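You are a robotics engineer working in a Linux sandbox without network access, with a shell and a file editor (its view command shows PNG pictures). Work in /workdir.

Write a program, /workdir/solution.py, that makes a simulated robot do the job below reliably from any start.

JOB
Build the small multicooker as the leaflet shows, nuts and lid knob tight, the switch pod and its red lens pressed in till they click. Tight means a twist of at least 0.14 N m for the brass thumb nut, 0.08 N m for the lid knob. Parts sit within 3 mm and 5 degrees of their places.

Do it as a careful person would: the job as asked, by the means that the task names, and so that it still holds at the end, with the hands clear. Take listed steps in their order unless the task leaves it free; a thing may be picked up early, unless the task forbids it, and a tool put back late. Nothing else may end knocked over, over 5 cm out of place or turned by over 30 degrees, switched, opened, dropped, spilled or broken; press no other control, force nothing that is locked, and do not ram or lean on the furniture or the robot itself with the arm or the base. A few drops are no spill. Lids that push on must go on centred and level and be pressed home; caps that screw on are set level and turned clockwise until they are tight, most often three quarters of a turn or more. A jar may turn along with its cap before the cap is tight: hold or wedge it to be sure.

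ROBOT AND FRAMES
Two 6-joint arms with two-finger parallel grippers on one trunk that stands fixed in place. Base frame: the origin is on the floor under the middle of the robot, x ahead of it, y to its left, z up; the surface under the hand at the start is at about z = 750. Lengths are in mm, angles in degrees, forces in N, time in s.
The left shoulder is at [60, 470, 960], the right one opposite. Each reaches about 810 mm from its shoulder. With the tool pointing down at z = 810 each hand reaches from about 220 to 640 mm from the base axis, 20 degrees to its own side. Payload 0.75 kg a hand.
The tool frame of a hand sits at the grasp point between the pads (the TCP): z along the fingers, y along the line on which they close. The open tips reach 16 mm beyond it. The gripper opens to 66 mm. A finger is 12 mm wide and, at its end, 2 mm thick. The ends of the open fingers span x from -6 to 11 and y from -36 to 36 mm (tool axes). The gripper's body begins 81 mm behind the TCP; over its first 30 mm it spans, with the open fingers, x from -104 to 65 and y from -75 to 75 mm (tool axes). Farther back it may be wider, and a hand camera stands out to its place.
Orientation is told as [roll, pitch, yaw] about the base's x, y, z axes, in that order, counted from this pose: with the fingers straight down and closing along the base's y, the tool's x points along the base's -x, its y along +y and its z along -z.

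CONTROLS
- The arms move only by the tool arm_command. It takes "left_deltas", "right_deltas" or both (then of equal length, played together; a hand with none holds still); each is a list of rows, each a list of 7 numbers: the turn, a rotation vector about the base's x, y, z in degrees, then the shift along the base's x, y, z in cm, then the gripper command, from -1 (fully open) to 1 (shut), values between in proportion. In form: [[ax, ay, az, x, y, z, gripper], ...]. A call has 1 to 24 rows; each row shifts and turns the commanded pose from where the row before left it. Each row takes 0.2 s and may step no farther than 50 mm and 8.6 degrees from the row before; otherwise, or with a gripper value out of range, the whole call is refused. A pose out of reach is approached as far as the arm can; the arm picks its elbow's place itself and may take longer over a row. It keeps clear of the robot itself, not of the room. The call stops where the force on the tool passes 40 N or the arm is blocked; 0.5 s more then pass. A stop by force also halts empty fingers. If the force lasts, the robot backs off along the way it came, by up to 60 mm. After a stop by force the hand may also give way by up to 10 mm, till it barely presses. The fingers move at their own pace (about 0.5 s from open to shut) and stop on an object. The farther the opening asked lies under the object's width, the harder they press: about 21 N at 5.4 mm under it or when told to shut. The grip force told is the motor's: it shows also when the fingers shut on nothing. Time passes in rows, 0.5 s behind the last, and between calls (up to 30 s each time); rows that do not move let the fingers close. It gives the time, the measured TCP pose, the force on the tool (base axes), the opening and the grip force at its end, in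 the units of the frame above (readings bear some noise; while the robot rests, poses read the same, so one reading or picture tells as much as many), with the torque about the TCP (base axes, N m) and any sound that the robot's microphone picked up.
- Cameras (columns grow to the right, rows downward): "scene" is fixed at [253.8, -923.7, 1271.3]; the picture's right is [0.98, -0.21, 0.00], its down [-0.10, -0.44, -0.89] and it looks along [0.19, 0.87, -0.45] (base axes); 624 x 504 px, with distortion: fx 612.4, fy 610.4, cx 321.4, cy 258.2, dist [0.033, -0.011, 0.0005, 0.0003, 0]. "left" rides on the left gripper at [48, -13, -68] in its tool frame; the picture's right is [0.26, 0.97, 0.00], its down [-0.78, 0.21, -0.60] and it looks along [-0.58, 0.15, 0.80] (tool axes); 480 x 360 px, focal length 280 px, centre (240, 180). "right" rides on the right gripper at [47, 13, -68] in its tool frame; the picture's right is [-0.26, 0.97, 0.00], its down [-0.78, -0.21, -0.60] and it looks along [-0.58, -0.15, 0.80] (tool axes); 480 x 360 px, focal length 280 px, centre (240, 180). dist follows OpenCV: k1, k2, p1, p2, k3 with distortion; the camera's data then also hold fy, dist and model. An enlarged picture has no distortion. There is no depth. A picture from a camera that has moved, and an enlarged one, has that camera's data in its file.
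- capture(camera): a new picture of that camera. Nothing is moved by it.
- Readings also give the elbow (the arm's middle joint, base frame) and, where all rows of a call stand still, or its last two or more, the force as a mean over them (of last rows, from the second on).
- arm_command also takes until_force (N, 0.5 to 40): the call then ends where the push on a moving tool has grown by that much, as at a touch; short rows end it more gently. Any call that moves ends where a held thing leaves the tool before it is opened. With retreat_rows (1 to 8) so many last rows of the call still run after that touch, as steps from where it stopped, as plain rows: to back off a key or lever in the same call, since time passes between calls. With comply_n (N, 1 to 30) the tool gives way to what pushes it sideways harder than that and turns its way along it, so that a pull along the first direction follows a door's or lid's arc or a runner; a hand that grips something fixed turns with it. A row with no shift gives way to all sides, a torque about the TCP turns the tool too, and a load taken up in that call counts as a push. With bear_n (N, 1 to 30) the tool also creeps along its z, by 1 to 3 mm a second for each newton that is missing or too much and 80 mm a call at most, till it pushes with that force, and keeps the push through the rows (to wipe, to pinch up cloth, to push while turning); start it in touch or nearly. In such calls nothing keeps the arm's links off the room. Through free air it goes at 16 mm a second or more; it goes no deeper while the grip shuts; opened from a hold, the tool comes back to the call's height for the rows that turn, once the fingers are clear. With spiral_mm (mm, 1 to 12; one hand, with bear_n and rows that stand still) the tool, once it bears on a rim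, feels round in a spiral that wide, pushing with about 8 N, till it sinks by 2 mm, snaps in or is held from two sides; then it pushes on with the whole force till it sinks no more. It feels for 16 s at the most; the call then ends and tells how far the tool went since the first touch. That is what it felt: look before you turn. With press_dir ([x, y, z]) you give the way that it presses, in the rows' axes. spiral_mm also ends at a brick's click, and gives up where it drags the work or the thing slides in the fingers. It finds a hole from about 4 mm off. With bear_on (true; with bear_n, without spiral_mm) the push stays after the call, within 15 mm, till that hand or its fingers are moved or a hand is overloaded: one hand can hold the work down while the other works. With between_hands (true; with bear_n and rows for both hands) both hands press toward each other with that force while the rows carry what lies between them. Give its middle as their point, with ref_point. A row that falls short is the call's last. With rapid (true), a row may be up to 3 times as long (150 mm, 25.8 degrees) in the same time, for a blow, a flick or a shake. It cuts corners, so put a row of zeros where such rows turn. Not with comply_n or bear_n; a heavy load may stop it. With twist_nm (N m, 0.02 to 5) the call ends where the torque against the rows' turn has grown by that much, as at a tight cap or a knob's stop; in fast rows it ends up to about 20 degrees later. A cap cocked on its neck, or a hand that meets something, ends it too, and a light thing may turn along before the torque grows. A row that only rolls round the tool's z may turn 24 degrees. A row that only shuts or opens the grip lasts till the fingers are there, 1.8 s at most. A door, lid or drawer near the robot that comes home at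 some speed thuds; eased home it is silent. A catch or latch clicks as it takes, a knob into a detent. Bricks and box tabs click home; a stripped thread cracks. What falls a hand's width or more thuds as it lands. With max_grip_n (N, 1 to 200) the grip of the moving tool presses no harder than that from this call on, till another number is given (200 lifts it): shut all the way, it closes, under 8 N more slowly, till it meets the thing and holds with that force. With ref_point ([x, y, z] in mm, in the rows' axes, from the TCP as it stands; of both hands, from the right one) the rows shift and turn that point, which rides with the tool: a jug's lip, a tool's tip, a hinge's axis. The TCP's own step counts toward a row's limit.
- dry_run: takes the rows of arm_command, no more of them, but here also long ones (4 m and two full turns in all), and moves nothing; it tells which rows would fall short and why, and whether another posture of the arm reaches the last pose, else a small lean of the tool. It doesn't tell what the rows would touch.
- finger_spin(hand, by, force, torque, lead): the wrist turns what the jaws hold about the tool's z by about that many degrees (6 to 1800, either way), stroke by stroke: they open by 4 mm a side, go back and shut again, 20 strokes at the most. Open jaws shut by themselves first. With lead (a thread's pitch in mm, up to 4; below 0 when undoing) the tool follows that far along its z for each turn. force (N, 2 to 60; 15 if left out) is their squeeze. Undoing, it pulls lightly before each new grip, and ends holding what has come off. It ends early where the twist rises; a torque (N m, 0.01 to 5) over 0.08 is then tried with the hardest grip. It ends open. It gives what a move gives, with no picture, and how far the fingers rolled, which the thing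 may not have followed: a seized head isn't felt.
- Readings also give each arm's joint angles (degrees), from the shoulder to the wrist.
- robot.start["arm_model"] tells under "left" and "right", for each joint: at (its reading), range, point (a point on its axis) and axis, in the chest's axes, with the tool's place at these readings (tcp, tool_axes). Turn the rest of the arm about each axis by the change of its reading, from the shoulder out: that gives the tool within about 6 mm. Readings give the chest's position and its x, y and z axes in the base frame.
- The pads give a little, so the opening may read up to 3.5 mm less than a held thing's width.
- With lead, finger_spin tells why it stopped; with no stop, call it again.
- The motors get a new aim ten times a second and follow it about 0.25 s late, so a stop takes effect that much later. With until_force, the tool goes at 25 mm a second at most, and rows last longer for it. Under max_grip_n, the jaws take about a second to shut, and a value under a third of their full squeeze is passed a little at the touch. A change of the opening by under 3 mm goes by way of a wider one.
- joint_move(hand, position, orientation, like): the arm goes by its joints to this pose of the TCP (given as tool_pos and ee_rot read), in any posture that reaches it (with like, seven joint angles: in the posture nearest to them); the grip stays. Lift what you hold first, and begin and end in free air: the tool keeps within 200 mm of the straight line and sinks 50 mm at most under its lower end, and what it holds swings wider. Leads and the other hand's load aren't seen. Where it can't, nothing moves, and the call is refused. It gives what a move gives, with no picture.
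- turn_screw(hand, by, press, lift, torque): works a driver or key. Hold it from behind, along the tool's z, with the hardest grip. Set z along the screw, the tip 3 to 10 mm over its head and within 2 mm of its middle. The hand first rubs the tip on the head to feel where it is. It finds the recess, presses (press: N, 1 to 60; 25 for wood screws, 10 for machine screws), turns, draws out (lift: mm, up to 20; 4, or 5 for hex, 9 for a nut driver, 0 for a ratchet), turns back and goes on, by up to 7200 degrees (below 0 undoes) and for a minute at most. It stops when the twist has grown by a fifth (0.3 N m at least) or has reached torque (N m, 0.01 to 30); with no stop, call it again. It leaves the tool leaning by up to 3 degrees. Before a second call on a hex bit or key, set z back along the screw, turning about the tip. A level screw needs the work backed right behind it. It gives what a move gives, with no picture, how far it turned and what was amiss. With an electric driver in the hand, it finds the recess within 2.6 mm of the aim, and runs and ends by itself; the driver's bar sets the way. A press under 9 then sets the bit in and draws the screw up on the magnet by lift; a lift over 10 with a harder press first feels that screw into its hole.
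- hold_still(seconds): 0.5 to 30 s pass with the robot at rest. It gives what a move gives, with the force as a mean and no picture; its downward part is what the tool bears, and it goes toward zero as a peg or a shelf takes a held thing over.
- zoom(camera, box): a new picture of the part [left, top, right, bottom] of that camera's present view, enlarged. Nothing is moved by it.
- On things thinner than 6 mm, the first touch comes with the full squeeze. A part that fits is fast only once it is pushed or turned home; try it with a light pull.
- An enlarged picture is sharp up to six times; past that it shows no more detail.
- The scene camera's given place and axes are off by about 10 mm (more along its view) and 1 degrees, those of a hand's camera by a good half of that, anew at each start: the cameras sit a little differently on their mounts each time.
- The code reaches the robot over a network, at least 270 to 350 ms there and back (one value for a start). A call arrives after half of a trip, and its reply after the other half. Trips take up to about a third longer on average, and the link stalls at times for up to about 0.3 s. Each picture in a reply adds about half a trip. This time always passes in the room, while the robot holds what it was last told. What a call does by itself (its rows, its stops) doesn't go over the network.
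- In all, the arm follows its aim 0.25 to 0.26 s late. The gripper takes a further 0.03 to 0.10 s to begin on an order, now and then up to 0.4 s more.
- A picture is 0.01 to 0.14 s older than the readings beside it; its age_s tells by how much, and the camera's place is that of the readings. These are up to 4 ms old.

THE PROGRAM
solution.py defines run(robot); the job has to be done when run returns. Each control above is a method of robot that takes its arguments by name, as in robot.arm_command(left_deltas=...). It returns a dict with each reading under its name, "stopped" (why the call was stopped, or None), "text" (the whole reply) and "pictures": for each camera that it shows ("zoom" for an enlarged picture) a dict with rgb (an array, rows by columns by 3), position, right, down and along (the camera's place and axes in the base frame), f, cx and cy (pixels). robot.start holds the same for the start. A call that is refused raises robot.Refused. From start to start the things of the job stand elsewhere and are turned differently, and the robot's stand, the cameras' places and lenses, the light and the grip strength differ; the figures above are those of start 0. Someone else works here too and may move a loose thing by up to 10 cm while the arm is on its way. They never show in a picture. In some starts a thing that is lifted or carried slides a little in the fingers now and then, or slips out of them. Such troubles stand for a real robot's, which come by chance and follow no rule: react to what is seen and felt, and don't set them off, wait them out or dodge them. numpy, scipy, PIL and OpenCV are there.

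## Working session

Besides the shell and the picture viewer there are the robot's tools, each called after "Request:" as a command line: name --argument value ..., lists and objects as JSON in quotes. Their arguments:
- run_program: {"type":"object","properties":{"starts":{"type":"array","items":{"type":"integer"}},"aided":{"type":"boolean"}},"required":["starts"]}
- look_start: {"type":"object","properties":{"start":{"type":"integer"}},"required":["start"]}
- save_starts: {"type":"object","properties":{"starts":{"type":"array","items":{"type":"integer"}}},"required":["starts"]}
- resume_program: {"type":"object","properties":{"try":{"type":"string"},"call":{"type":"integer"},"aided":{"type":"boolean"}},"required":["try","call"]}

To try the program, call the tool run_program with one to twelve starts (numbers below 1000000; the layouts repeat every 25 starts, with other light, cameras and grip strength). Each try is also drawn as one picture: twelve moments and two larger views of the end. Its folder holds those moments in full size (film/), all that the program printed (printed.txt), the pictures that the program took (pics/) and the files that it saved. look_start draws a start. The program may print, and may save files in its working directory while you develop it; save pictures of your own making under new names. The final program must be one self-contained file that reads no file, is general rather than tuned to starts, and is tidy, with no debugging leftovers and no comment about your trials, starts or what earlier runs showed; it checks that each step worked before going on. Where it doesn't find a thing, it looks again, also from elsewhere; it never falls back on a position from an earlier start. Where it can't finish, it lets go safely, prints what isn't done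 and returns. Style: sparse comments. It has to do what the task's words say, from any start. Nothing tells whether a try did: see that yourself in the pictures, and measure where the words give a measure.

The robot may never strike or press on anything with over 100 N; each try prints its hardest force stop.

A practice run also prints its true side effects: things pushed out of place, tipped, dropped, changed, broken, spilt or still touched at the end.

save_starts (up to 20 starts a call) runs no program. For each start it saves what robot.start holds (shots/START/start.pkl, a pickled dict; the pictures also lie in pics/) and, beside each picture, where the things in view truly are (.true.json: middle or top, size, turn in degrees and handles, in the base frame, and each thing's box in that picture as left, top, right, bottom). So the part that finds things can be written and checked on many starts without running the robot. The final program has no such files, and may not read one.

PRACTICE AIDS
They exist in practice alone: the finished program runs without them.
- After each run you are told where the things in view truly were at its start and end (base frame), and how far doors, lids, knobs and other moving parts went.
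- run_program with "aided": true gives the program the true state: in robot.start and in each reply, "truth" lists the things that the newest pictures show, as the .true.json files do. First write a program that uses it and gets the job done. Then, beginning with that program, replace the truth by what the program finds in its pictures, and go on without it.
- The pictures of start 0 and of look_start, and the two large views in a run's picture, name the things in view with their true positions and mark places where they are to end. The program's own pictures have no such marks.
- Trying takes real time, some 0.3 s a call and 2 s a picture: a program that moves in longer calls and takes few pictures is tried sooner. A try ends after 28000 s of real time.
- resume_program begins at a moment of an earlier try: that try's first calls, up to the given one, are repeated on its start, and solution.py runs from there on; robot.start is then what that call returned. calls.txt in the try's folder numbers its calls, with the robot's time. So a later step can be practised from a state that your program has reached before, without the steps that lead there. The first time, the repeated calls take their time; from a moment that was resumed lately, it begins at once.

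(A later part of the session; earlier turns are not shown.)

```bash
cd /workdir && cat src/j_job.py && cat src/i_skills.py
```

```text
# ---------------------------------------------------------------- the job

class Step:
    """A part, the part that takes it and its seat there.

    `entry` is the height over the seat at which it goes in, `free` that at which it is let go.
    """

    def __init__(self, name, parent, seat, entry, free=0.0, twist=0.0, click=False):
        self.name, self.parent, self.seat, self.entry = name, parent, pose(seat), entry
        self.free, self.twist, self.click = free, twist, click


STEPS = [Step("spring", "base", (0, 0, 19.1), 5),
         *[Step("spacer", "base", (*post, 19.1), 27) for post in POSTS],
         Step("plate", "base", (0, 0, 33.3), 12.8),
         *[Step("nut", "base", (*post, 38.3), 7.8, 6, twist=0.14) for post in POSTS],
         Step("thermostat", "plate", (0, 0, -10.1), 12, 9),
         Step("shell", "base", (0, 0, 19.0), 7),
         Step("pod", "base", (-108, 0, 10.2), 10, 3, click=True),
         Step("lens", "pod", (0, 0, 35.0), 10.5, 3, click=True),
         Step("pot", "shell", (0, 0, 28.3), 60),
         Step("lid", "pot", (0, 0, 70.0), 6),
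         Step("knob", "lid", (0, 0, 31.7), 9.3, 7, twist=0.08),
         Step("cup", "shell", (0, 101.1, 31.5), 15),
         Step("holder", "shell", (0, -98.9, 31.5), 15),
         Step("paddle", "holder", (0, 0, 2.0), 44)]


def seat_in_base(name):
    if name == "base":
        return np.eye(4)
    step = next(step for step in STEPS if step.name == name)
    return seat_in_base(step.parent) @ step.seat


class Job(Worker):
    """Builds the cooker."""

    def __init__(self, robot):
        super().__init__(robot)
        self.site, self.kept, self.done = None, [], 0

    def insist(self, action, *arguments):
        """Does something, and tries again after a setback."""
        for left in range(5, -1, -1):
            try:
                return action(*arguments)
            except Setback as setback:
                print("Setback: %s" % setback)
                if not left:
                    raise
                self.regain()

    def regain(self):
        """Frees the hands after a setback, and finds again what they have lost."""
        for hand in self.hands:
            lost = hand.held if hand.held and hand.opening < hand.grip.width - 6 else None
            where = apply(hand.tool, TIP)
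            if lost:
                hand.held, lost.T = None, None
            if hand.held is None and hand.width == 0:
                self.rig.set_fingers(hand, hand.opening + SPARE)
            if where[2] < 960:
                self.rig.line(hand, shifted(hand.tool, 25 * EZ) if hand.held else hover(hand.tool), touching=True)
            if lost:
                self.find([lost], [], np.r_[where[:2], MAT_Z])

    def fetch(self, thing, goal, screwed=False, aside=False):
        """Takes the part in the grip that gets it to the goal; with `aside`, only sets it down out of the way."""
        for _ in range(10):
            planner = Planner(self.world, self.hands, thing, self.kept)
            if planner.first[0].min() == np.inf:
                self.clear(*planner.blockers())
                continue
            move = planner.plan(goal(), screwed, aside)
            if planner.holder or self.pick(thing, move):
                if move.final:
                    return move
                self.lay(thing, move)
                if aside:
                    return None
        raise Setback("the %s does not get nearer to its place" % thing.kind.name)

    def clear(self, things, outline):
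        """Sets these things down outside the outline."""
        kept, self.kept = self.kept, self.kept + [outline]
        try:
            for thing in things:
                name = thing.kind.name
                self.fetch(thing, lambda: self.site @ seat_in_base(name), name in ("nut", "knob"), True)
        finally:
            self.kept = kept

    def place_base(self):
        """Slides the base to where one arm can work all round it."""
        world, base = self.world, self.world.all("base")[0]
        self.site = choose_site(world, self.hands)
        self.kept = [apply(self.site, np.r_[ring_points(125, 0, 24), BASE.points[::20]])]
        for _ in range(12):
            if norm(gap(base.T, self.site)) < 8:
                self.site, base.built = base.T, True
                return
            way = np.vstack([apply(T, BASE.points[::20]) for T in (base.T, self.site)])
            crowd = [t for t in world.things if t.kind.name not in ("base", "paddle") and in_the_way(t, base.T, self.site[None])[0]]
            if crowd:
                self.clear(sorted(crowd, key=lambda t: t.shape.radius)[:1], way)
            else:
                self.slide(base)
        raise Setback("the base does not get to its place")

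    def slide(self, base):
        planner, whole = Planner(self.world, self.hands, base, self.kept), gap(base.T, self.site)
        costs = np.array([planner.options(nudged(base.T, whole * share))[0][0] for share in np.linspace(0, 1, 7)])
        costs = costs[0] + np.maximum.accumulate(costs)[2:] + np.linspace(16, 0, 5)[:, None, None]
        demand(costs.min() < np.inf, "no hand can slide the base")
        k, h, g = np.unravel_index(costs.argmin(), costs.shape)
        hand, goal = self.hands[h], nudged(base.T, whole * (k + 2) / 6)
        if self.pick(base, Move(hand, planner.grips[g], goal, True)):
            try:
                self.line(hand, goal @ inv(hand.hold), 10.0, touching=True)
            finally:
                self.release(hand)
                base.T = pose(np.r_[base.T[:2, 3], MAT_Z], rot(2, heading(base.T[:3, 0])))
            self.confirm(base, hand)

    def find_parent(self, step, views, others, loose=1.0):
        """Measures the part that has the step's seat, and lets all that is built follow it; returns the seat's pose."""
        parent = self.world.all(step.parent)[0]
        others = [(shape, T) for shape, T in others if shape is not parent.shape]
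        spread = about(spread_of([0.25, 0.25, 0.6], np.array([1.5, 1.5, 0.6]) * loose), parent.T, apply(parent.T, step.seat[:3, 3]))
        fit = refine(parent.shape, views, parent.T, parent.T, spread, others, 3.0 * loose)
        fit = refine(parent.shape, views, fit.T, parent.T, spread, others, 1.0)
        demand(fit.share > 0.3, "the %s does not show" % step.parent)
        change, pivot = gap(parent.T, fit.T) * [0, 0, 1, 1, 1, 0], parent.T[:3, 3]
        for thing in self.world.things:
            if thing.built:
                thing.T = nudged(thing.T, change, pivot)
        return fit.T @ step.seat

    def line_up(self, step, hand):
        """Brings the held part just over its seat, looking at both; returns the pose that it is to get."""
        thing, radius = hand.held, hand.held.shape.radius + 10
        for look in range(4):
            views = [self.look(hand)] if look == 0 or radius > 50 else []
            if radius <= 50:
                views.append(self.look_closely(hand, apply(hand.tool @ hand.hold, thing.kind.middle) - 5 * EZ, radius))
            self.size_up(hand, views[-1:], self.world.solids([thing]))
            T = hand.tool @ hand.hold
            seat = thing.kind.matched(self.find_parent(step, views, self.world.solids([thing]) + [(thing.shape, T)]), T)
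            if step.twist:
                seat = pose(seat[:3, 3], turn_to(hand.tool[:3, 2], -EZ) @ T[:3, :3])
            over = shifted(seat, (step.entry + 4) * EZ)
            if look and norm(gap(T, over) * [1, 1, 1, 1, 1, 0.5]) < 2.5:
                break
            self.line(hand, over @ inv(hand.hold), 6.0, point=over[:3, 3])
        return seat

    def lower(self, hand, seat, height, step=2.5):
        """Presses the held part toward this height over the seat; returns the height that it gets to."""
        goal = shifted(seat, height * EZ)
        self.line(hand, goal @ inv(hand.hold), step, point=goal[:3, 3], touching=True)
        return (hand.tool @ hand.hold)[2, 3] - seat[2, 3]

    def wiggle(self, hand, seat, height, radius):
        """As `lower`, but circling about the seat."""
        sway = 0 if hand.held.kind.round else np.degrees(0.7 * radius / hand.held.shape.radius)
        Ts = [nudged(seat, np.r_[0, 0, sway * np.sin(2.5 * a), radius * np.cos(a), radius * np.sin(a), height])
              for a in np.linspace(0, 2 * np.pi, 11)] + [shifted(seat, height * EZ)]
        self.rig.follow({hand: hand.readings_for(np.array(Ts) @ inv(hand.hold))}, touching=True)
        return (hand.tool @ hand.hold)[2, 3] - seat[2, 3]

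    def insert(self, step, hand):
        """Lowers the held part onto its seat; returns the seat's pose."""
        seat = self.line_up(step, hand)
        for height in [step.entry - 4.5] * int(step.entry - step.free > 7) + [step.free - 2]:
            reached = self.lower(hand, seat, height, 2.5 if height > step.entry - 15 else 5.0)
            for radius in (1.2, 2.4):
                if reached > height + 3.3:
                    reached = self.wiggle(hand, seat, height, radius)
            demand(reached < height + 3.8, "the %s does not go in" % step.name)
        return seat

    def inspect(self, step, thing, hand):
        """How far the part lies from its seat."""
        views = [self.look_closely(hand, thing.middle, thing.shape.radius + 14)]
        seat = thing.kind.matched(self.find_parent(step, views, self.world.solids()), thing.T)
        fits = []
        for height in np.arange(0, step.entry + 3, 4.0):
            T = shifted(seat, EZ * height)
            spread = about(spread_of([2, 2, 2], [1.0, 1.0, 2.5]), T, apply(T, thing.kind.middle))
            fits.append(refine(thing.shape, views, T, T, spread, self.world.solids([thing]), 2.0))
        fit = max(fits, key=lambda f: f.share)
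        fit = refine(thing.shape, views, fit.T, fit.T, spread, self.world.solids([thing]), 1.0)
        return seat, fit

    def build(self, step):
        parent = self.world.all(step.parent)[0]
        loose = [thing for thing in self.world.all(step.name) if not thing.built]
        held = [hand.held for hand in self.hands if hand.held in loose]
        thing = (held or sorted(loose, key=lambda t: norm(t.middle - (parent.T @ step.seat)[:3, 3])))[0]
        move = self.fetch(thing, lambda: shifted(parent.T @ step.seat, step.free * EZ), step.twist > 0)
        hand = move.hand
        self.travel(hand, shifted(move.goal, (step.entry - step.free + 12) * EZ) @ inv(hand.hold))
        self.insert(step, hand)
        if step.twist:
            self.screw(step, hand)
        self.release(hand)
        seat, fit = self.inspect(step, thing, hand)
        off = gap(seat, fit.T)
        if fit.share < 0.35 or norm(off[3:]) > 3 or norm(off[:3]) > 5:
            thing.T = fit.T
            raise Setback("the %s is not on its seat" % step.name)
        thing.T, thing.built = thing.kind.matched(shifted(parent.T @ step.seat, off[3:] * [1, 1, 0]), seat), True

    def work(self):
        if self.world is None:
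            self.survey()
        if not self.world.all("base")[0].built:
            self.insist(self.place_base)
        for step in STEPS[self.done:]:
            self.insist(self.build, step)
            self.done += 1


def run(robot):
    job = Job(robot)
    try:
        job.work()
    except Setback as setback:
        print("Not done: %s" % setback)


# ---------------------------------------------------------------- looking, taking and setting down

# For the left camera: its place, the heading of its sight and its angle from the vertical.
SURVEY = [(290, 420, 1050, 5, 22), (290, 220, 1060, 0, 22), (300, 30, 1040, -10, 28), (500, 150, 1050, 60, 22),
          (560, 480, 1050, -70, 15), (620, 230, 1040, -140, 8), (600, 480, 1050, 130, 8)]
SURVEY_PAIRS = [(0, 2), (1, 1), (2, 0), (3, 4), (5, 6), (4, 3), (6, 5)]


def parking(hand):
    return pose([340, -hand.chain.side * 530, 1010], tool_axes(0))


def demand(condition, complaint):
    if not condition:
        raise Setback(complaint)


class Worker:
    """Moves one arm at a time, finds the parts, takes them and sets them down."""

    def __init__(self, robot):
        self.rig = Rig(robot)
        self.hands, self.world, self.white = self.rig.hands, None, {}

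    # ---- moving

    def travel(self, hand, goal):
        for mover, T in [(other, parking(other)) for other in self.hands if other is not hand] + [(hand, goal)]:
            if mover is hand or norm(gap(mover.tool, T)) > 25:
                mover.drift = np.eye(4)
                stopped = self.rig.follow({mover: route(self.world, mover, T, 30.0 if mover.held else 45.0)})
                demand(not stopped, stopped)

    def line(self, hand, goal, step=12.0, **options):
        stopped = self.rig.line(hand, goal, step, **options)
        demand(not stopped, stopped)

    def settle(self, hand, goal, step, tolerance):
        """Brings the finger tips to where they are at the goal; returns what is left, in the tool's axes."""
        for _ in range(5):
            self.line(hand, goal, step)
            left = (apply(goal, TIP) - apply(hand.tool, TIP)) @ goal[:3, :3]
            if np.abs(left * [1, 0.7, 0.9]).max() < tolerance or left[2] > 4:
                break
        return left

    # ---- looking

    def view_of(self, hand, picture, camera):
        view, tool = View(picture, camera, self.white[hand]), camera @ inv(self.rig.cal.mount(hand.name))
        if hand.held:
            view.hiders = [(FINGER, tool @ np.diag([1, side, 1, 1]) @ pose(EY * (hand.opening + 1) / 2)) for side in (1, -1)]
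        else:
            for corners in finger_corners(hand.opening, 2.0):
                view.cover(apply(tool, corners))
        return view

    def look(self, hand):
        picture = self.rig.shoot(hand)
        self.rig.locate(hand, picture, learn=hand.held is None)
        return self.view_of(hand, picture, hand.camera)

    def look_closely(self, hand, point, radius):
        """An enlarged view of what lies within the radius of the point."""
        lens = self.rig.robot.start["pictures"][hand.name]
        local, frame = apply(inv(hand.camera), point), np.array(lens["rgb"].shape[1::-1]) / 2
        half = frame * np.clip(radius * lens["f"] / local[2] / frame[1], 1 / 6, 1)
        middle = np.clip(local[:2] / local[2] * lens["f"] + [lens["cx"], lens["cy"]], half, 2 * frame - half)
        picture = self.rig.shoot(hand, np.r_[middle - half, middle + half] if half[0] < frame[0] else None)
        return self.view_of(hand, picture, hand.camera)

    def look_at(self, point, distance, avoid=()):
        """Goes to look at the point; returns the hand and its line of sight."""
        hand, T, sight = vantage(self.world, [hand for hand in self.hands if hand.held is None], point, distance, avoid)
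        hand.width = FULL_OPEN
        self.travel(hand, T)
        return hand, sight

    def survey(self):
        """Calibrates both arms on the mat's grid and finds the mat and all parts."""
        rig, cal, shots = self.rig, self.rig.cal, []
        for lower in (0, 35):
            for pair in SURVEY_PAIRS:
                ways = {}
                for hand, (x, y, z, towards, slant) in zip(self.hands, (SURVEY[k] for k in pair)):
                    side = -hand.chain.side
                    camera = pose([x, side * y, z - lower], rot(2, side * towards) @ rot(1, 180 - slant) @ rot(2, 90))
                    ways[hand] = hand.track(camera @ inv(cal.mount(hand.name)))
                rig.follow(ways)
                shots += [(hand, hand.q, rig.shoot(hand)) for hand in self.hands]
            if min(cal.begin([(hand.name, q, picture) for hand, q, picture in shots]).values()) > 2:
                break
        else:
            raise Setback("the mat's grid does not show")
        rig.follow({hand: hand.track(parking(hand)) for hand in self.hands})
        for hand in self.hands:
            pictures = [picture for h, _, picture in shots if h is hand]
            self.white[hand] = np.median(np.log(4.0 + np.vstack([p["rgb"][mat_pixels(np.float32(p["rgb"]))] for p in pictures])), 0)
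            mount, T = cal.mount(hand.name), np.eye(4)
            fingers = View(dict(pictures[0], rgb=np.uint8(np.median([p["rgb"] for p in pictures], 0))), mount)
            for reach in (6, 3, 1.5):
                fit = refine(OPEN_FINGERS, [fingers], T, np.eye(4), about(spread_of(0.3, 3), T, mount[:3, 3]), reach=reach)
                T = fit.T
            if fit.share > 0.8:
                cal.pin(hand.name, TIP - apply(T, TIP))
        views = []
        for hand, q, picture in shots:
            camera = cal.locate(hand.name, q, picture, False)
            views.append(self.view_of(hand, picture, cal.camera(hand.name, q)[0] if camera is None else camera))
        self.world = World(find_mat(views, cal.x[30:]))
        self.find(self.world.things, views)
        self.world.fence_leaflet()

    def find(self, things, views, near=None):
        """Finds these parts in the views, and takes more where too little shows; first about `near`, if given."""
        world, spots, probed = self.world, self.world.spots(25.0).reshape(-1, 3) + 8 * EZ, []
        for thing in things:
            thing.T = None
        unseen, area, fresh, hunches = np.ones(len(spots), bool), (None, 0.0), list(views), []
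        for _ in range(30):
            for thing in [thing for thing in things if thing.T is None and fresh]:
                stand = thing.kind.name == "paddle" and area[0] is None
                merit, T = detect(world, thing, views, *((world.origin + STAND, 30.0) if stand else area))
                if merit > (0.32 if thing.shape.radius > 30 or area[1] == 25 else 0.45):
                    thing.T = T
                elif merit > 0.15:
                    hunches.append((merit, thing, apply(T, thing.kind.middle)))
            missing = [thing for thing in things if thing.T is None]
            if not missing:
                return
            for view in fresh:
                unseen &= ~(view.shows(spots, world.solids()) & (norm(spots - view.camera[:3, 3]) < 1.5 * view.f))
            hunches = sorted((h for h in hunches if h[1].T is None and all(norm(h[2] - p) > 15 for p in probed)), key=lambda h: -h[0])
            wanted = unseen * (1 + 30 * (norm(spots - near) < 130) if near is not None else 1)
            worth = (norm(spots[:, None] - spots) < 110) @ wanted * unseen
            close = hunches and (hunches[0][0] > 0.3 or worth.max() < 8)
            if not close and not unseen.any():
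                break
            point = hunches[0][2] if close else near if near is not None and not views else spots[worth.argmax()]
            unseen &= norm(spots - point) > 40
            probed.append(point)
            try:
                hand, _ = self.look_at(point, max(190, 3 * hunches[0][1].shape.radius) if close else 290)
            except Setback:
                fresh = []
                continue
            fresh = [self.look(hand)] + ([self.look_closely(hand, point, hunches[0][1].shape.radius + 25)] if close else [])
            views, area = views + fresh, (point, 25 if close else 220)
        raise Setback("the %s cannot be found" % missing[0].kind.name)

    def confirm(self, thing, hand):
        """Measures the part under the hand anew; tells whether it still is where it was thought to be."""
        before, shape, others = thing.T, thing.shape, self.world.solids([thing])
        views = [self.look(hand)]
        if shape.radius > 60:
            spread = about(spread_of([0.6, 0.6, 1.5], [2.5, 2.5, 1]), before, apply(hand.tool, TIP))
            fit = refine(shape, views, refine(shape, views, before, before, spread, others, 4.0).T, before, spread, others)
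            found = fit.share > 0.42
        else:
            views.append(self.look_closely(hand, thing.middle, shape.radius + 12))
            merit, fit = search(self.world, thing.kind, views, np.r_[thing.middle[:2], self.world.floor(thing.middle)], others, before)
            found = merit > 0.33
        if not found:
            self.find([thing], views[:1], thing.middle)
            return False
        thing.T = thing.kind.matched(fit.T, before)
        return norm(gap(before, thing.T) / [8, 8, 8, 8, 8, 4]) < 1

    def size_up(self, hand, views, others):
        """Measures how the part sits in the hand."""
        shape, tool, pivot = hand.held.shape, hand.tool, apply(hand.tool, TIP - 3 * EZ)
        before = tool @ hand.hold

        def fitted(T, loose):
            spread = about(spread_of(np.array([1.2, 2.5, 1.2]) * loose, np.array([1.0, 0.4, 1.0]) * loose, tool[:3, :3]), T, pivot)
            return refine(shape, views, refine(shape, views, T, T, spread, others, 1.5 + shape.radius / 30).T, T, spread, others, 1.0)

        fit = fitted(before, 1)
        if fit.share < 0.6:
            offsets = np.array(list(itertools.product(np.arange(-9, 10, 1.5), [0], np.arange(-6, 13, 1.5)))) @ tool[:3, :3].T
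            Ts = [nudged(before, np.r_[tool[:3, :3] @ [a, b, 0], 0, 0, 0], pivot)
                  for a in ((-6, -3, 0, 3, 6) if shape.radius > 60 else (0,)) for b in range(-30, 31, 5)]
            scores = np.array([evidence(shape, views, T, offsets, 1.0) for T in Ts])
            fits = [fitted(shifted(Ts[k], offsets[scores[k].argmax()]), 2) for k in np.argsort(-scores.max(1))[:3]]
            fit = max([fit] + fits, key=lambda f: f.share - 0.05 * (f is not fit))
        demand(fit.share > 0.33, "the %s does not show in the hand" % hand.held.kind.name)
        hand.hold = inv(tool) @ fit.T
        return fit

    # ---- handling

    def pick(self, thing, move):
        """Takes the part, unless it has moved; tells whether it did."""
        hand, grip = move.hand, move.grip
        hand.width = grip.opening
        self.travel(hand, hover(thing.T @ grip.T))
        if not self.confirm(thing, hand):
            return False
        goal = thing.T @ grip.T
        self.settle(hand, hover(goal, 0.3), 20.0, 2.5)
        left = self.settle(hand, goal, 8.0, 1.0)
        demand(norm(left) < 3, "the fingers do not get round the %s" % thing.kind.name)
        self.rig.set_fingers(hand, 0)
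        demand(grip.width - 6 < hand.opening < grip.width + 3, "the fingers missed the %s" % thing.kind.name)
        hand.held, hand.grip = thing, grip
        hand.hold = shifted(inv(grip.T), left * [1, 0, 1])
        return True

    def release(self, hand):
        thing, tool = hand.held, hand.tool
        thing.T = tool @ hand.hold
        self.rig.set_fingers(hand, hand.grip.opening)
        hand.held = None
        self.line(hand, hover(tool, 0.25), 6.0, rest=0, touching=True)
        self.line(hand, hover(tool), 20.0)

    def lay(self, thing, move):
        """Sets the held part down on the table."""
        hand = move.hand
        self.travel(hand, shifted(move.goal, 14 * EZ) @ inv(hand.hold))
        self.size_up(hand, [self.look_closely(hand, apply(hand.tool @ hand.hold, thing.kind.middle), thing.shape.radius + 12)],
                     self.world.solids([thing]))
        goal = thing.kind.matched(move.goal, hand.tool @ hand.hold)
        self.line(hand, shifted(goal, 6 * EZ) @ inv(hand.hold), 8.0, rest=0)
        self.line(hand, shifted(goal, -1.2 * EZ) @ inv(hand.hold), 3.0, touching=True)
        self.release(hand)
        thing.T = goal
```

```bash
cd /workdir && cat src/a_geom.py src/e_rig.py
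```

```text
"""Builds the small multicooker with two arms, guided by the hand cameras."""
import functools
import itertools

import cv2
import numpy as np
from scipy.spatial import ConvexHull
from scipy.spatial.transform import Rotation

MAT_Z, TABLE_Z = 762.0, 750.0
EX, EY, EZ = np.eye(3)


# ---------------------------------------------------------------- poses

def rot(axis, degrees):
    """Rotation matrices about x (0), y (1) or z (2), for one angle or an array of them."""
    a = np.radians(degrees)
    i, j = (axis + 1) % 3, (axis + 2) % 3
    R = np.zeros(np.shape(a) + (3, 3))
    R[..., axis, axis] = 1
    R[..., i, i] = R[..., j, j] = np.cos(a)
    R[..., j, i] = np.sin(a)
    R[..., i, j] = -np.sin(a)
    return R


def rotvec(degrees):
    return cv2.Rodrigues(np.radians(np.asarray(degrees, float)))[0]


def turn_of(R):
    return Rotation.from_matrix(R).as_rotvec(degrees=True)


def turn_to(a, b):
    """The least turn that brings the direction a to b."""
    return rotvec(unit(np.cross(a, b)) * np.degrees(np.arctan2(norm(np.cross(a, b)), a @ b)))


def pose(p=(0, 0, 0), R=np.eye(3)):
    p = np.asarray(p, float)
    T = np.zeros(np.broadcast_shapes(p.shape[:-1], R.shape[:-2]) + (4, 4))
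    T[..., :3, :3], T[..., :3, 3], T[..., 3, 3] = R, p, 1
    return T


def inv(T):
    R = np.swapaxes(T[..., :3, :3], -1, -2)
    return pose(-(R @ T[..., :3, 3:])[..., 0], R)


def apply(T, points):
    return np.asarray(points, float) @ np.swapaxes(T[..., :3, :3], -1, -2) + (
        T[..., None, :3, 3] if T.ndim > 2 else T[:3, 3])


def shifted(T, offset):
    return pose(T[..., :3, 3] + offset, T[..., :3, :3])


def nudged(T, step, pivot=None):
    """T turned by step[:3] (degrees) about the pivot, then shifted by step[3:]."""
    pivot = T[:3, 3] if pivot is None else pivot
    R = rotvec(step[:3])
    return pose(R @ (T[:3, 3] - pivot) + pivot + step[3:], R @ T[:3, :3])


def gap(A, B):
    """The turn and the shift that lead from A to B."""
    return np.r_[turn_of(B[:3, :3] @ A[:3, :3].T), B[:3, 3] - A[:3, 3]]


def norm(v):
    return np.sqrt(np.einsum("...k,...k->...", v, v))


def unit(v):
    return v / np.maximum(norm(v), 1e-9)[..., None]


def wrap(degrees, period=360.0):
    return (degrees + period / 2) % period - period / 2


def heading(v):
    return np.degrees(np.arctan2(v[..., 1], v[..., 0]))


def tilt_of(T):
    return np.degrees(np.arccos(np.clip(T[..., 2, 2], -1, 1)))


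def tool_axes(yaw, lean=0.0):
    """Fingers down, closing across the heading `yaw`, their tips leaning that way by `lean`."""
    return rot(2, yaw) @ rot(1, 180.0 - np.asarray(lean, float))


# ---------------------------------------------------------------- kinematics

UPPER, UPPER_BEND, FORE, HAND = 305.94, 11.31, 300.0, 199.7
JOINT_LOW = np.array([-170, -100, 16, -165, 10, -170.0])
JOINT_HIGH = np.array([170, 70, 170, 165, 122, 170.0])


class Chain:
    """The six joints of one arm; the left one is the mirror image of the right."""

    def __init__(self, side, shoulder):
        self.side, self.shoulder = side, np.asarray(shoulder, float)

    def links(self, q):
        q = np.moveaxis(np.asarray(q, float), -1, 0)
        waist = rot(2, self.side * q[0])
        fore = waist @ rot(1, q[1] + q[2])
        elbow = self.shoulder + UPPER * (waist @ rot(1, q[1] + UPPER_BEND))[..., 2]
        wrist = elbow + FORE * fore[..., 2]
        rolled = fore @ rot(2, self.side * q[3])
        R = rolled @ rot(1, q[4]) @ rot(2, self.side * q[5])
        return waist, fore, rolled, elbow, wrist, pose(wrist + HAND * R[..., 2], R)

    def forward(self, q):
        return self.links(q)[-1]

    def inverse(self, T):
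        """Joint angles for the tool poses T; an arm too short gets an elbow angle under its limit."""
        R = T[..., :3, :3]
        d = T[..., :3, 3] - HAND * R[..., 2] - self.shoulder
        reach = norm(d)
        bend = np.arccos(np.clip((reach ** 2 - UPPER ** 2 - FORE ** 2) / (2 * UPPER * FORE), -1, 1))
        upper = np.arctan2(norm(d[..., :2]), d[..., 2]) - np.arctan2(FORE * np.sin(bend), UPPER + FORE * np.cos(bend))
        waist, lift, elbow = heading(d), np.degrees(upper) - UPPER_BEND, np.degrees(bend) + UPPER_BEND
        M = np.swapaxes(rot(2, waist) @ rot(1, lift + elbow), -1, -2) @ R
        roll, spin = heading(M[..., :, 2]), np.degrees(np.arctan2(M[..., 2, 1], -M[..., 2, 0]))
        return np.stack([self.side * waist, lift, elbow, self.side * roll, tilt_of(M), self.side * spin], -1)

    def jacobian(self, q, point):
        """Turn (degrees) and shift of `point` (mm) per degree of each joint, and the joints' load."""
        waist, fore, rolled, elbow, wrist, T = self.links(q)
        axes = np.array([self.side * EZ, waist[:, 1], waist[:, 1], self.side * fore[:, 2], rolled[:, 1],
                         self.side * T[:3, 2]])
        pivots = np.array([self.shoulder, self.shoulder, elbow, wrist, wrist, wrist])
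        masses = [(0.8, (self.shoulder + elbow) / 2, 2), (0.8, (elbow + wrist) / 2, 3), (0.9, wrist + 80 * T[:3, 2], 6)]
        load = sum(-0.00981 * m * (np.arange(6) < n) * np.sum(np.cross(c - pivots, EZ) * axes, 1) for m, c, n in masses)
        return np.c_[axes, np.radians(np.cross(axes, point - pivots))].T, load


# ---------------------------------------------------------------- the arms

PLAY = np.array([0.26, 0.73, 0.48, 0.12, 0.1, 0.33])
SAG = np.array([0, 0.17, 0.115, 0, 0, 0])
FULL_OPEN = 66.0


class Hand:
    """One arm. Poses given to it and told by it are true ones, not readings.

    `aim` is where the joints would come to rest but for their friction, which acts like play.
    """

    def __init__(self, rig, name):
        self.rig, self.name = rig, name
        self.chain = rig.cal.chains[name]
        self.read(rig.robot.start)
        self.aim, self.lessons = self.q, 0
        self.drift = np.eye(4)
        self.width = FULL_OPEN
        self.held = self.hold = self.grip = None

    def read(self, reply):
        roll, pitch, yaw = reply[self.name + "_ee_rot"]
        told = pose(reply[self.name + "_tool_pos"], rot(2, yaw) @ rot(1, pitch) @ rot(0, roll) @ rot(1, 180))
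        angles = np.delete(reply[self.name + "_joint angles"], 2)
        T, trust = self.chain.forward(angles), np.array([1, 1, 1, 0.1, 0.1, 0.1])
        J = self.chain.jacobian(angles, T[:3, 3])[0]
        self.q = angles + np.linalg.solve(J.T * trust @ J + np.eye(6), J.T * trust @ gap(T, told))
        self.opening = reply[self.name + "_opening"]
        self.force = np.array(reply.get(self.name + "_mean force", reply[self.name + "_contact_force"]))

    def tool_at(self, q):
        return self.drift @ self.chain.forward(q + self.rig.cal.joint_errors(self.name, q.reshape(-1, 6)[-1]))

    @property
    def tool(self):
        return self.tool_at(self.q)

    @property
    def camera(self):
        return self.tool @ self.rig.cal.mount(self.name)

    def readings_for(self, T):
        """The joint readings at which the tool truly has the poses T."""
        q = self.chain.inverse(inv(self.drift) @ T)
        return q - self.rig.cal.joint_errors(self.name, q.reshape(-1, 6)[-1])

    def reaches(self, T, spare=0.0):
        q = self.readings_for(T)
        return np.all((q > JOINT_LOW + spare) & (q < JOINT_HIGH - spare), axis=-1)

    def track(self, goal, start=None, step=45.0, straight=False):
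        """Joint readings, one for each row, from `start` to the true pose `goal`."""
        q0 = self.q if start is None else start
        share = np.linspace(0, 1, 25)[:, None]
        if straight:
            origin = self.tool_at(q0)
            whole = gap(origin, goal) * share
            turns = Rotation.from_rotvec(whole[:, :3], degrees=True).as_matrix()
            way = self.readings_for(pose(origin[:3, 3] + whole[:, 3:], turns @ origin[:3, :3]))
            way += (1 - share) * (q0 - way[0])
        else:
            way = q0 + share * (self.readings_for(goal) - q0)
        poses = self.chain.forward(way)
        turns = Rotation.from_matrix(poses[1:, :3, :3] @ np.swapaxes(poses[:-1, :3, :3], 1, 2)).magnitude()
        cost = np.maximum(norm(np.diff(poses[:, :3, 3], axis=0)) / step, np.degrees(turns) / min(7.2, 1 + step / 3))
        cost = np.r_[0, np.cumsum(cost + 1e-6)]
        marks = np.linspace(0, cost[-1], int(np.ceil(cost[-1])) + 1)[1:]
        return np.stack([np.interp(marks, cost, way[:, j]) for j in range(6)], -1)

    def steadied(self, way, point):
        """The way with those of the big joints at rest that would hardly turn; the others keep `point` on course."""
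        still = np.r_[np.abs(way - self.q).max(0)[:3] < [0.13, 0.2, 0.12], [False] * 3]
        J = self.chain.jacobian(way[-1], point)[0] * np.array([0.8, 0.8, 0.8, 1, 1, 0.6])[:, None]
        skipped = (way - self.q) * still
        return way - skipped + skipped @ (np.linalg.pinv(J * ~still) @ J).T

    def command(self, aim):
        return self.chain.forward(aim - SAG * self.chain.jacobian(aim, EZ)[1])

    def rows_for(self, way):
        """Rows that lead the joints along `way`, each joint's play being taken up as it turns."""
        aim, at, rows = self.aim, self.q, []
        last = self.command(aim)
        for q in way:
            moved = np.abs(q - at) > 0.03
            aim, at = np.where(moved, q + PLAY * np.sign(q - at), aim), np.where(moved, q, at)
            step = gap(last, self.command(aim))
            parts = int(max(norm(step[:3]) / 8.5, norm(step[3:]) / 49.5)) + 1
            rows += [self.row(step / parts)] * parts
            last = nudged(last, step)
        return rows, aim, at

    def row(self, step=np.zeros(6)):
        return [float(v) for v in (*step[:3], *step[3:] / 10, 1 - 2 * self.width / FULL_OPEN)]


class Rig:
    """The robot: moves the hands and takes pictures."""

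    def __init__(self, robot):
        self.robot = robot
        model = robot.start["arm_model"]
        chest = np.round(robot.start["chest position"])
        self.cal = Calibration({name: Chain(side, chest + model[name]["point"][1])
                                for name, side in (("left", -1), ("right", 1))})
        self.hands = [Hand(self, name) for name in ("left", "right")]
        self.reply = robot.start

    def take(self, reply):
        self.reply = reply
        for hand in self.hands:
            if hand.name + "_tool_pos" in reply:
                hand.read(reply)
        return reply

    def send(self, rows, **options):
        """Plays the rows of each hand; returns why that was cut short, or None."""
        count = max(len(r) for r in rows.values())
        rows = {hand: r + [hand.row()] * (count - len(r)) for hand, r in rows.items()}
        for first in range(0, count, 24):
            self.take(self.robot.arm_command(**{hand.name + "_deltas": r[first:first + 24] for hand, r in rows.items()},
                                             **options))
            if self.reply["stopped"]:
                for hand in rows:
                    hand.aim, hand.lessons = hand.q, 0
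                return self.reply["stopped"]
        return None

    def follow(self, ways, rest=1, touching=False, **options):
        """Leads each hand along its joint readings; unless it may be touching something, learns from where it ends."""
        plans = {hand: hand.rows_for(way) for hand, way in ways.items()}
        stopped = self.send({hand: plan[0] + [hand.row()] * rest for hand, plan in plans.items()}, **options)
        for hand, (_, aim, at) in plans.items():
            if not stopped:
                hand.lessons += not touching
                gain = 0 if touching else max(0.15, 1 / (hand.lessons + 0.3))
                hand.aim = aim + gain * np.clip(hand.q - at, -1.5, 1.5) * (np.abs(aim - hand.aim) > 0.01)
        return stopped

    def line(self, hand, goal, step=12.0, point=None, **options):
        way = hand.track(goal, step=step, straight=True)
        return self.follow({hand: hand.steadied(way, apply(goal, 12 * EZ) if point is None else point)}, **options)

    def set_fingers(self, hand, width, **options):
        hand.width = float(np.clip(width, 0, FULL_OPEN))
        return self.send({hand: [hand.row()]}, **options)

    def shoot(self, hand, box=None):
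        if box is None:
            return self.take(self.robot.capture(camera=hand.name))["pictures"][hand.name]
        return self.take(self.robot.zoom(camera=hand.name, box=[float(v) for v in box]))["pictures"]["zoom"]

    def locate(self, hand, picture, learn=True):
        """Corrects the hand's pose by the grid in the picture; tells whether that could be done."""
        camera = self.cal.locate(hand.name, hand.q, picture, learn)
        if camera is not None:
            hand.drift = camera @ inv(self.cal.camera(hand.name, hand.q)[0])
        return camera is not None
```

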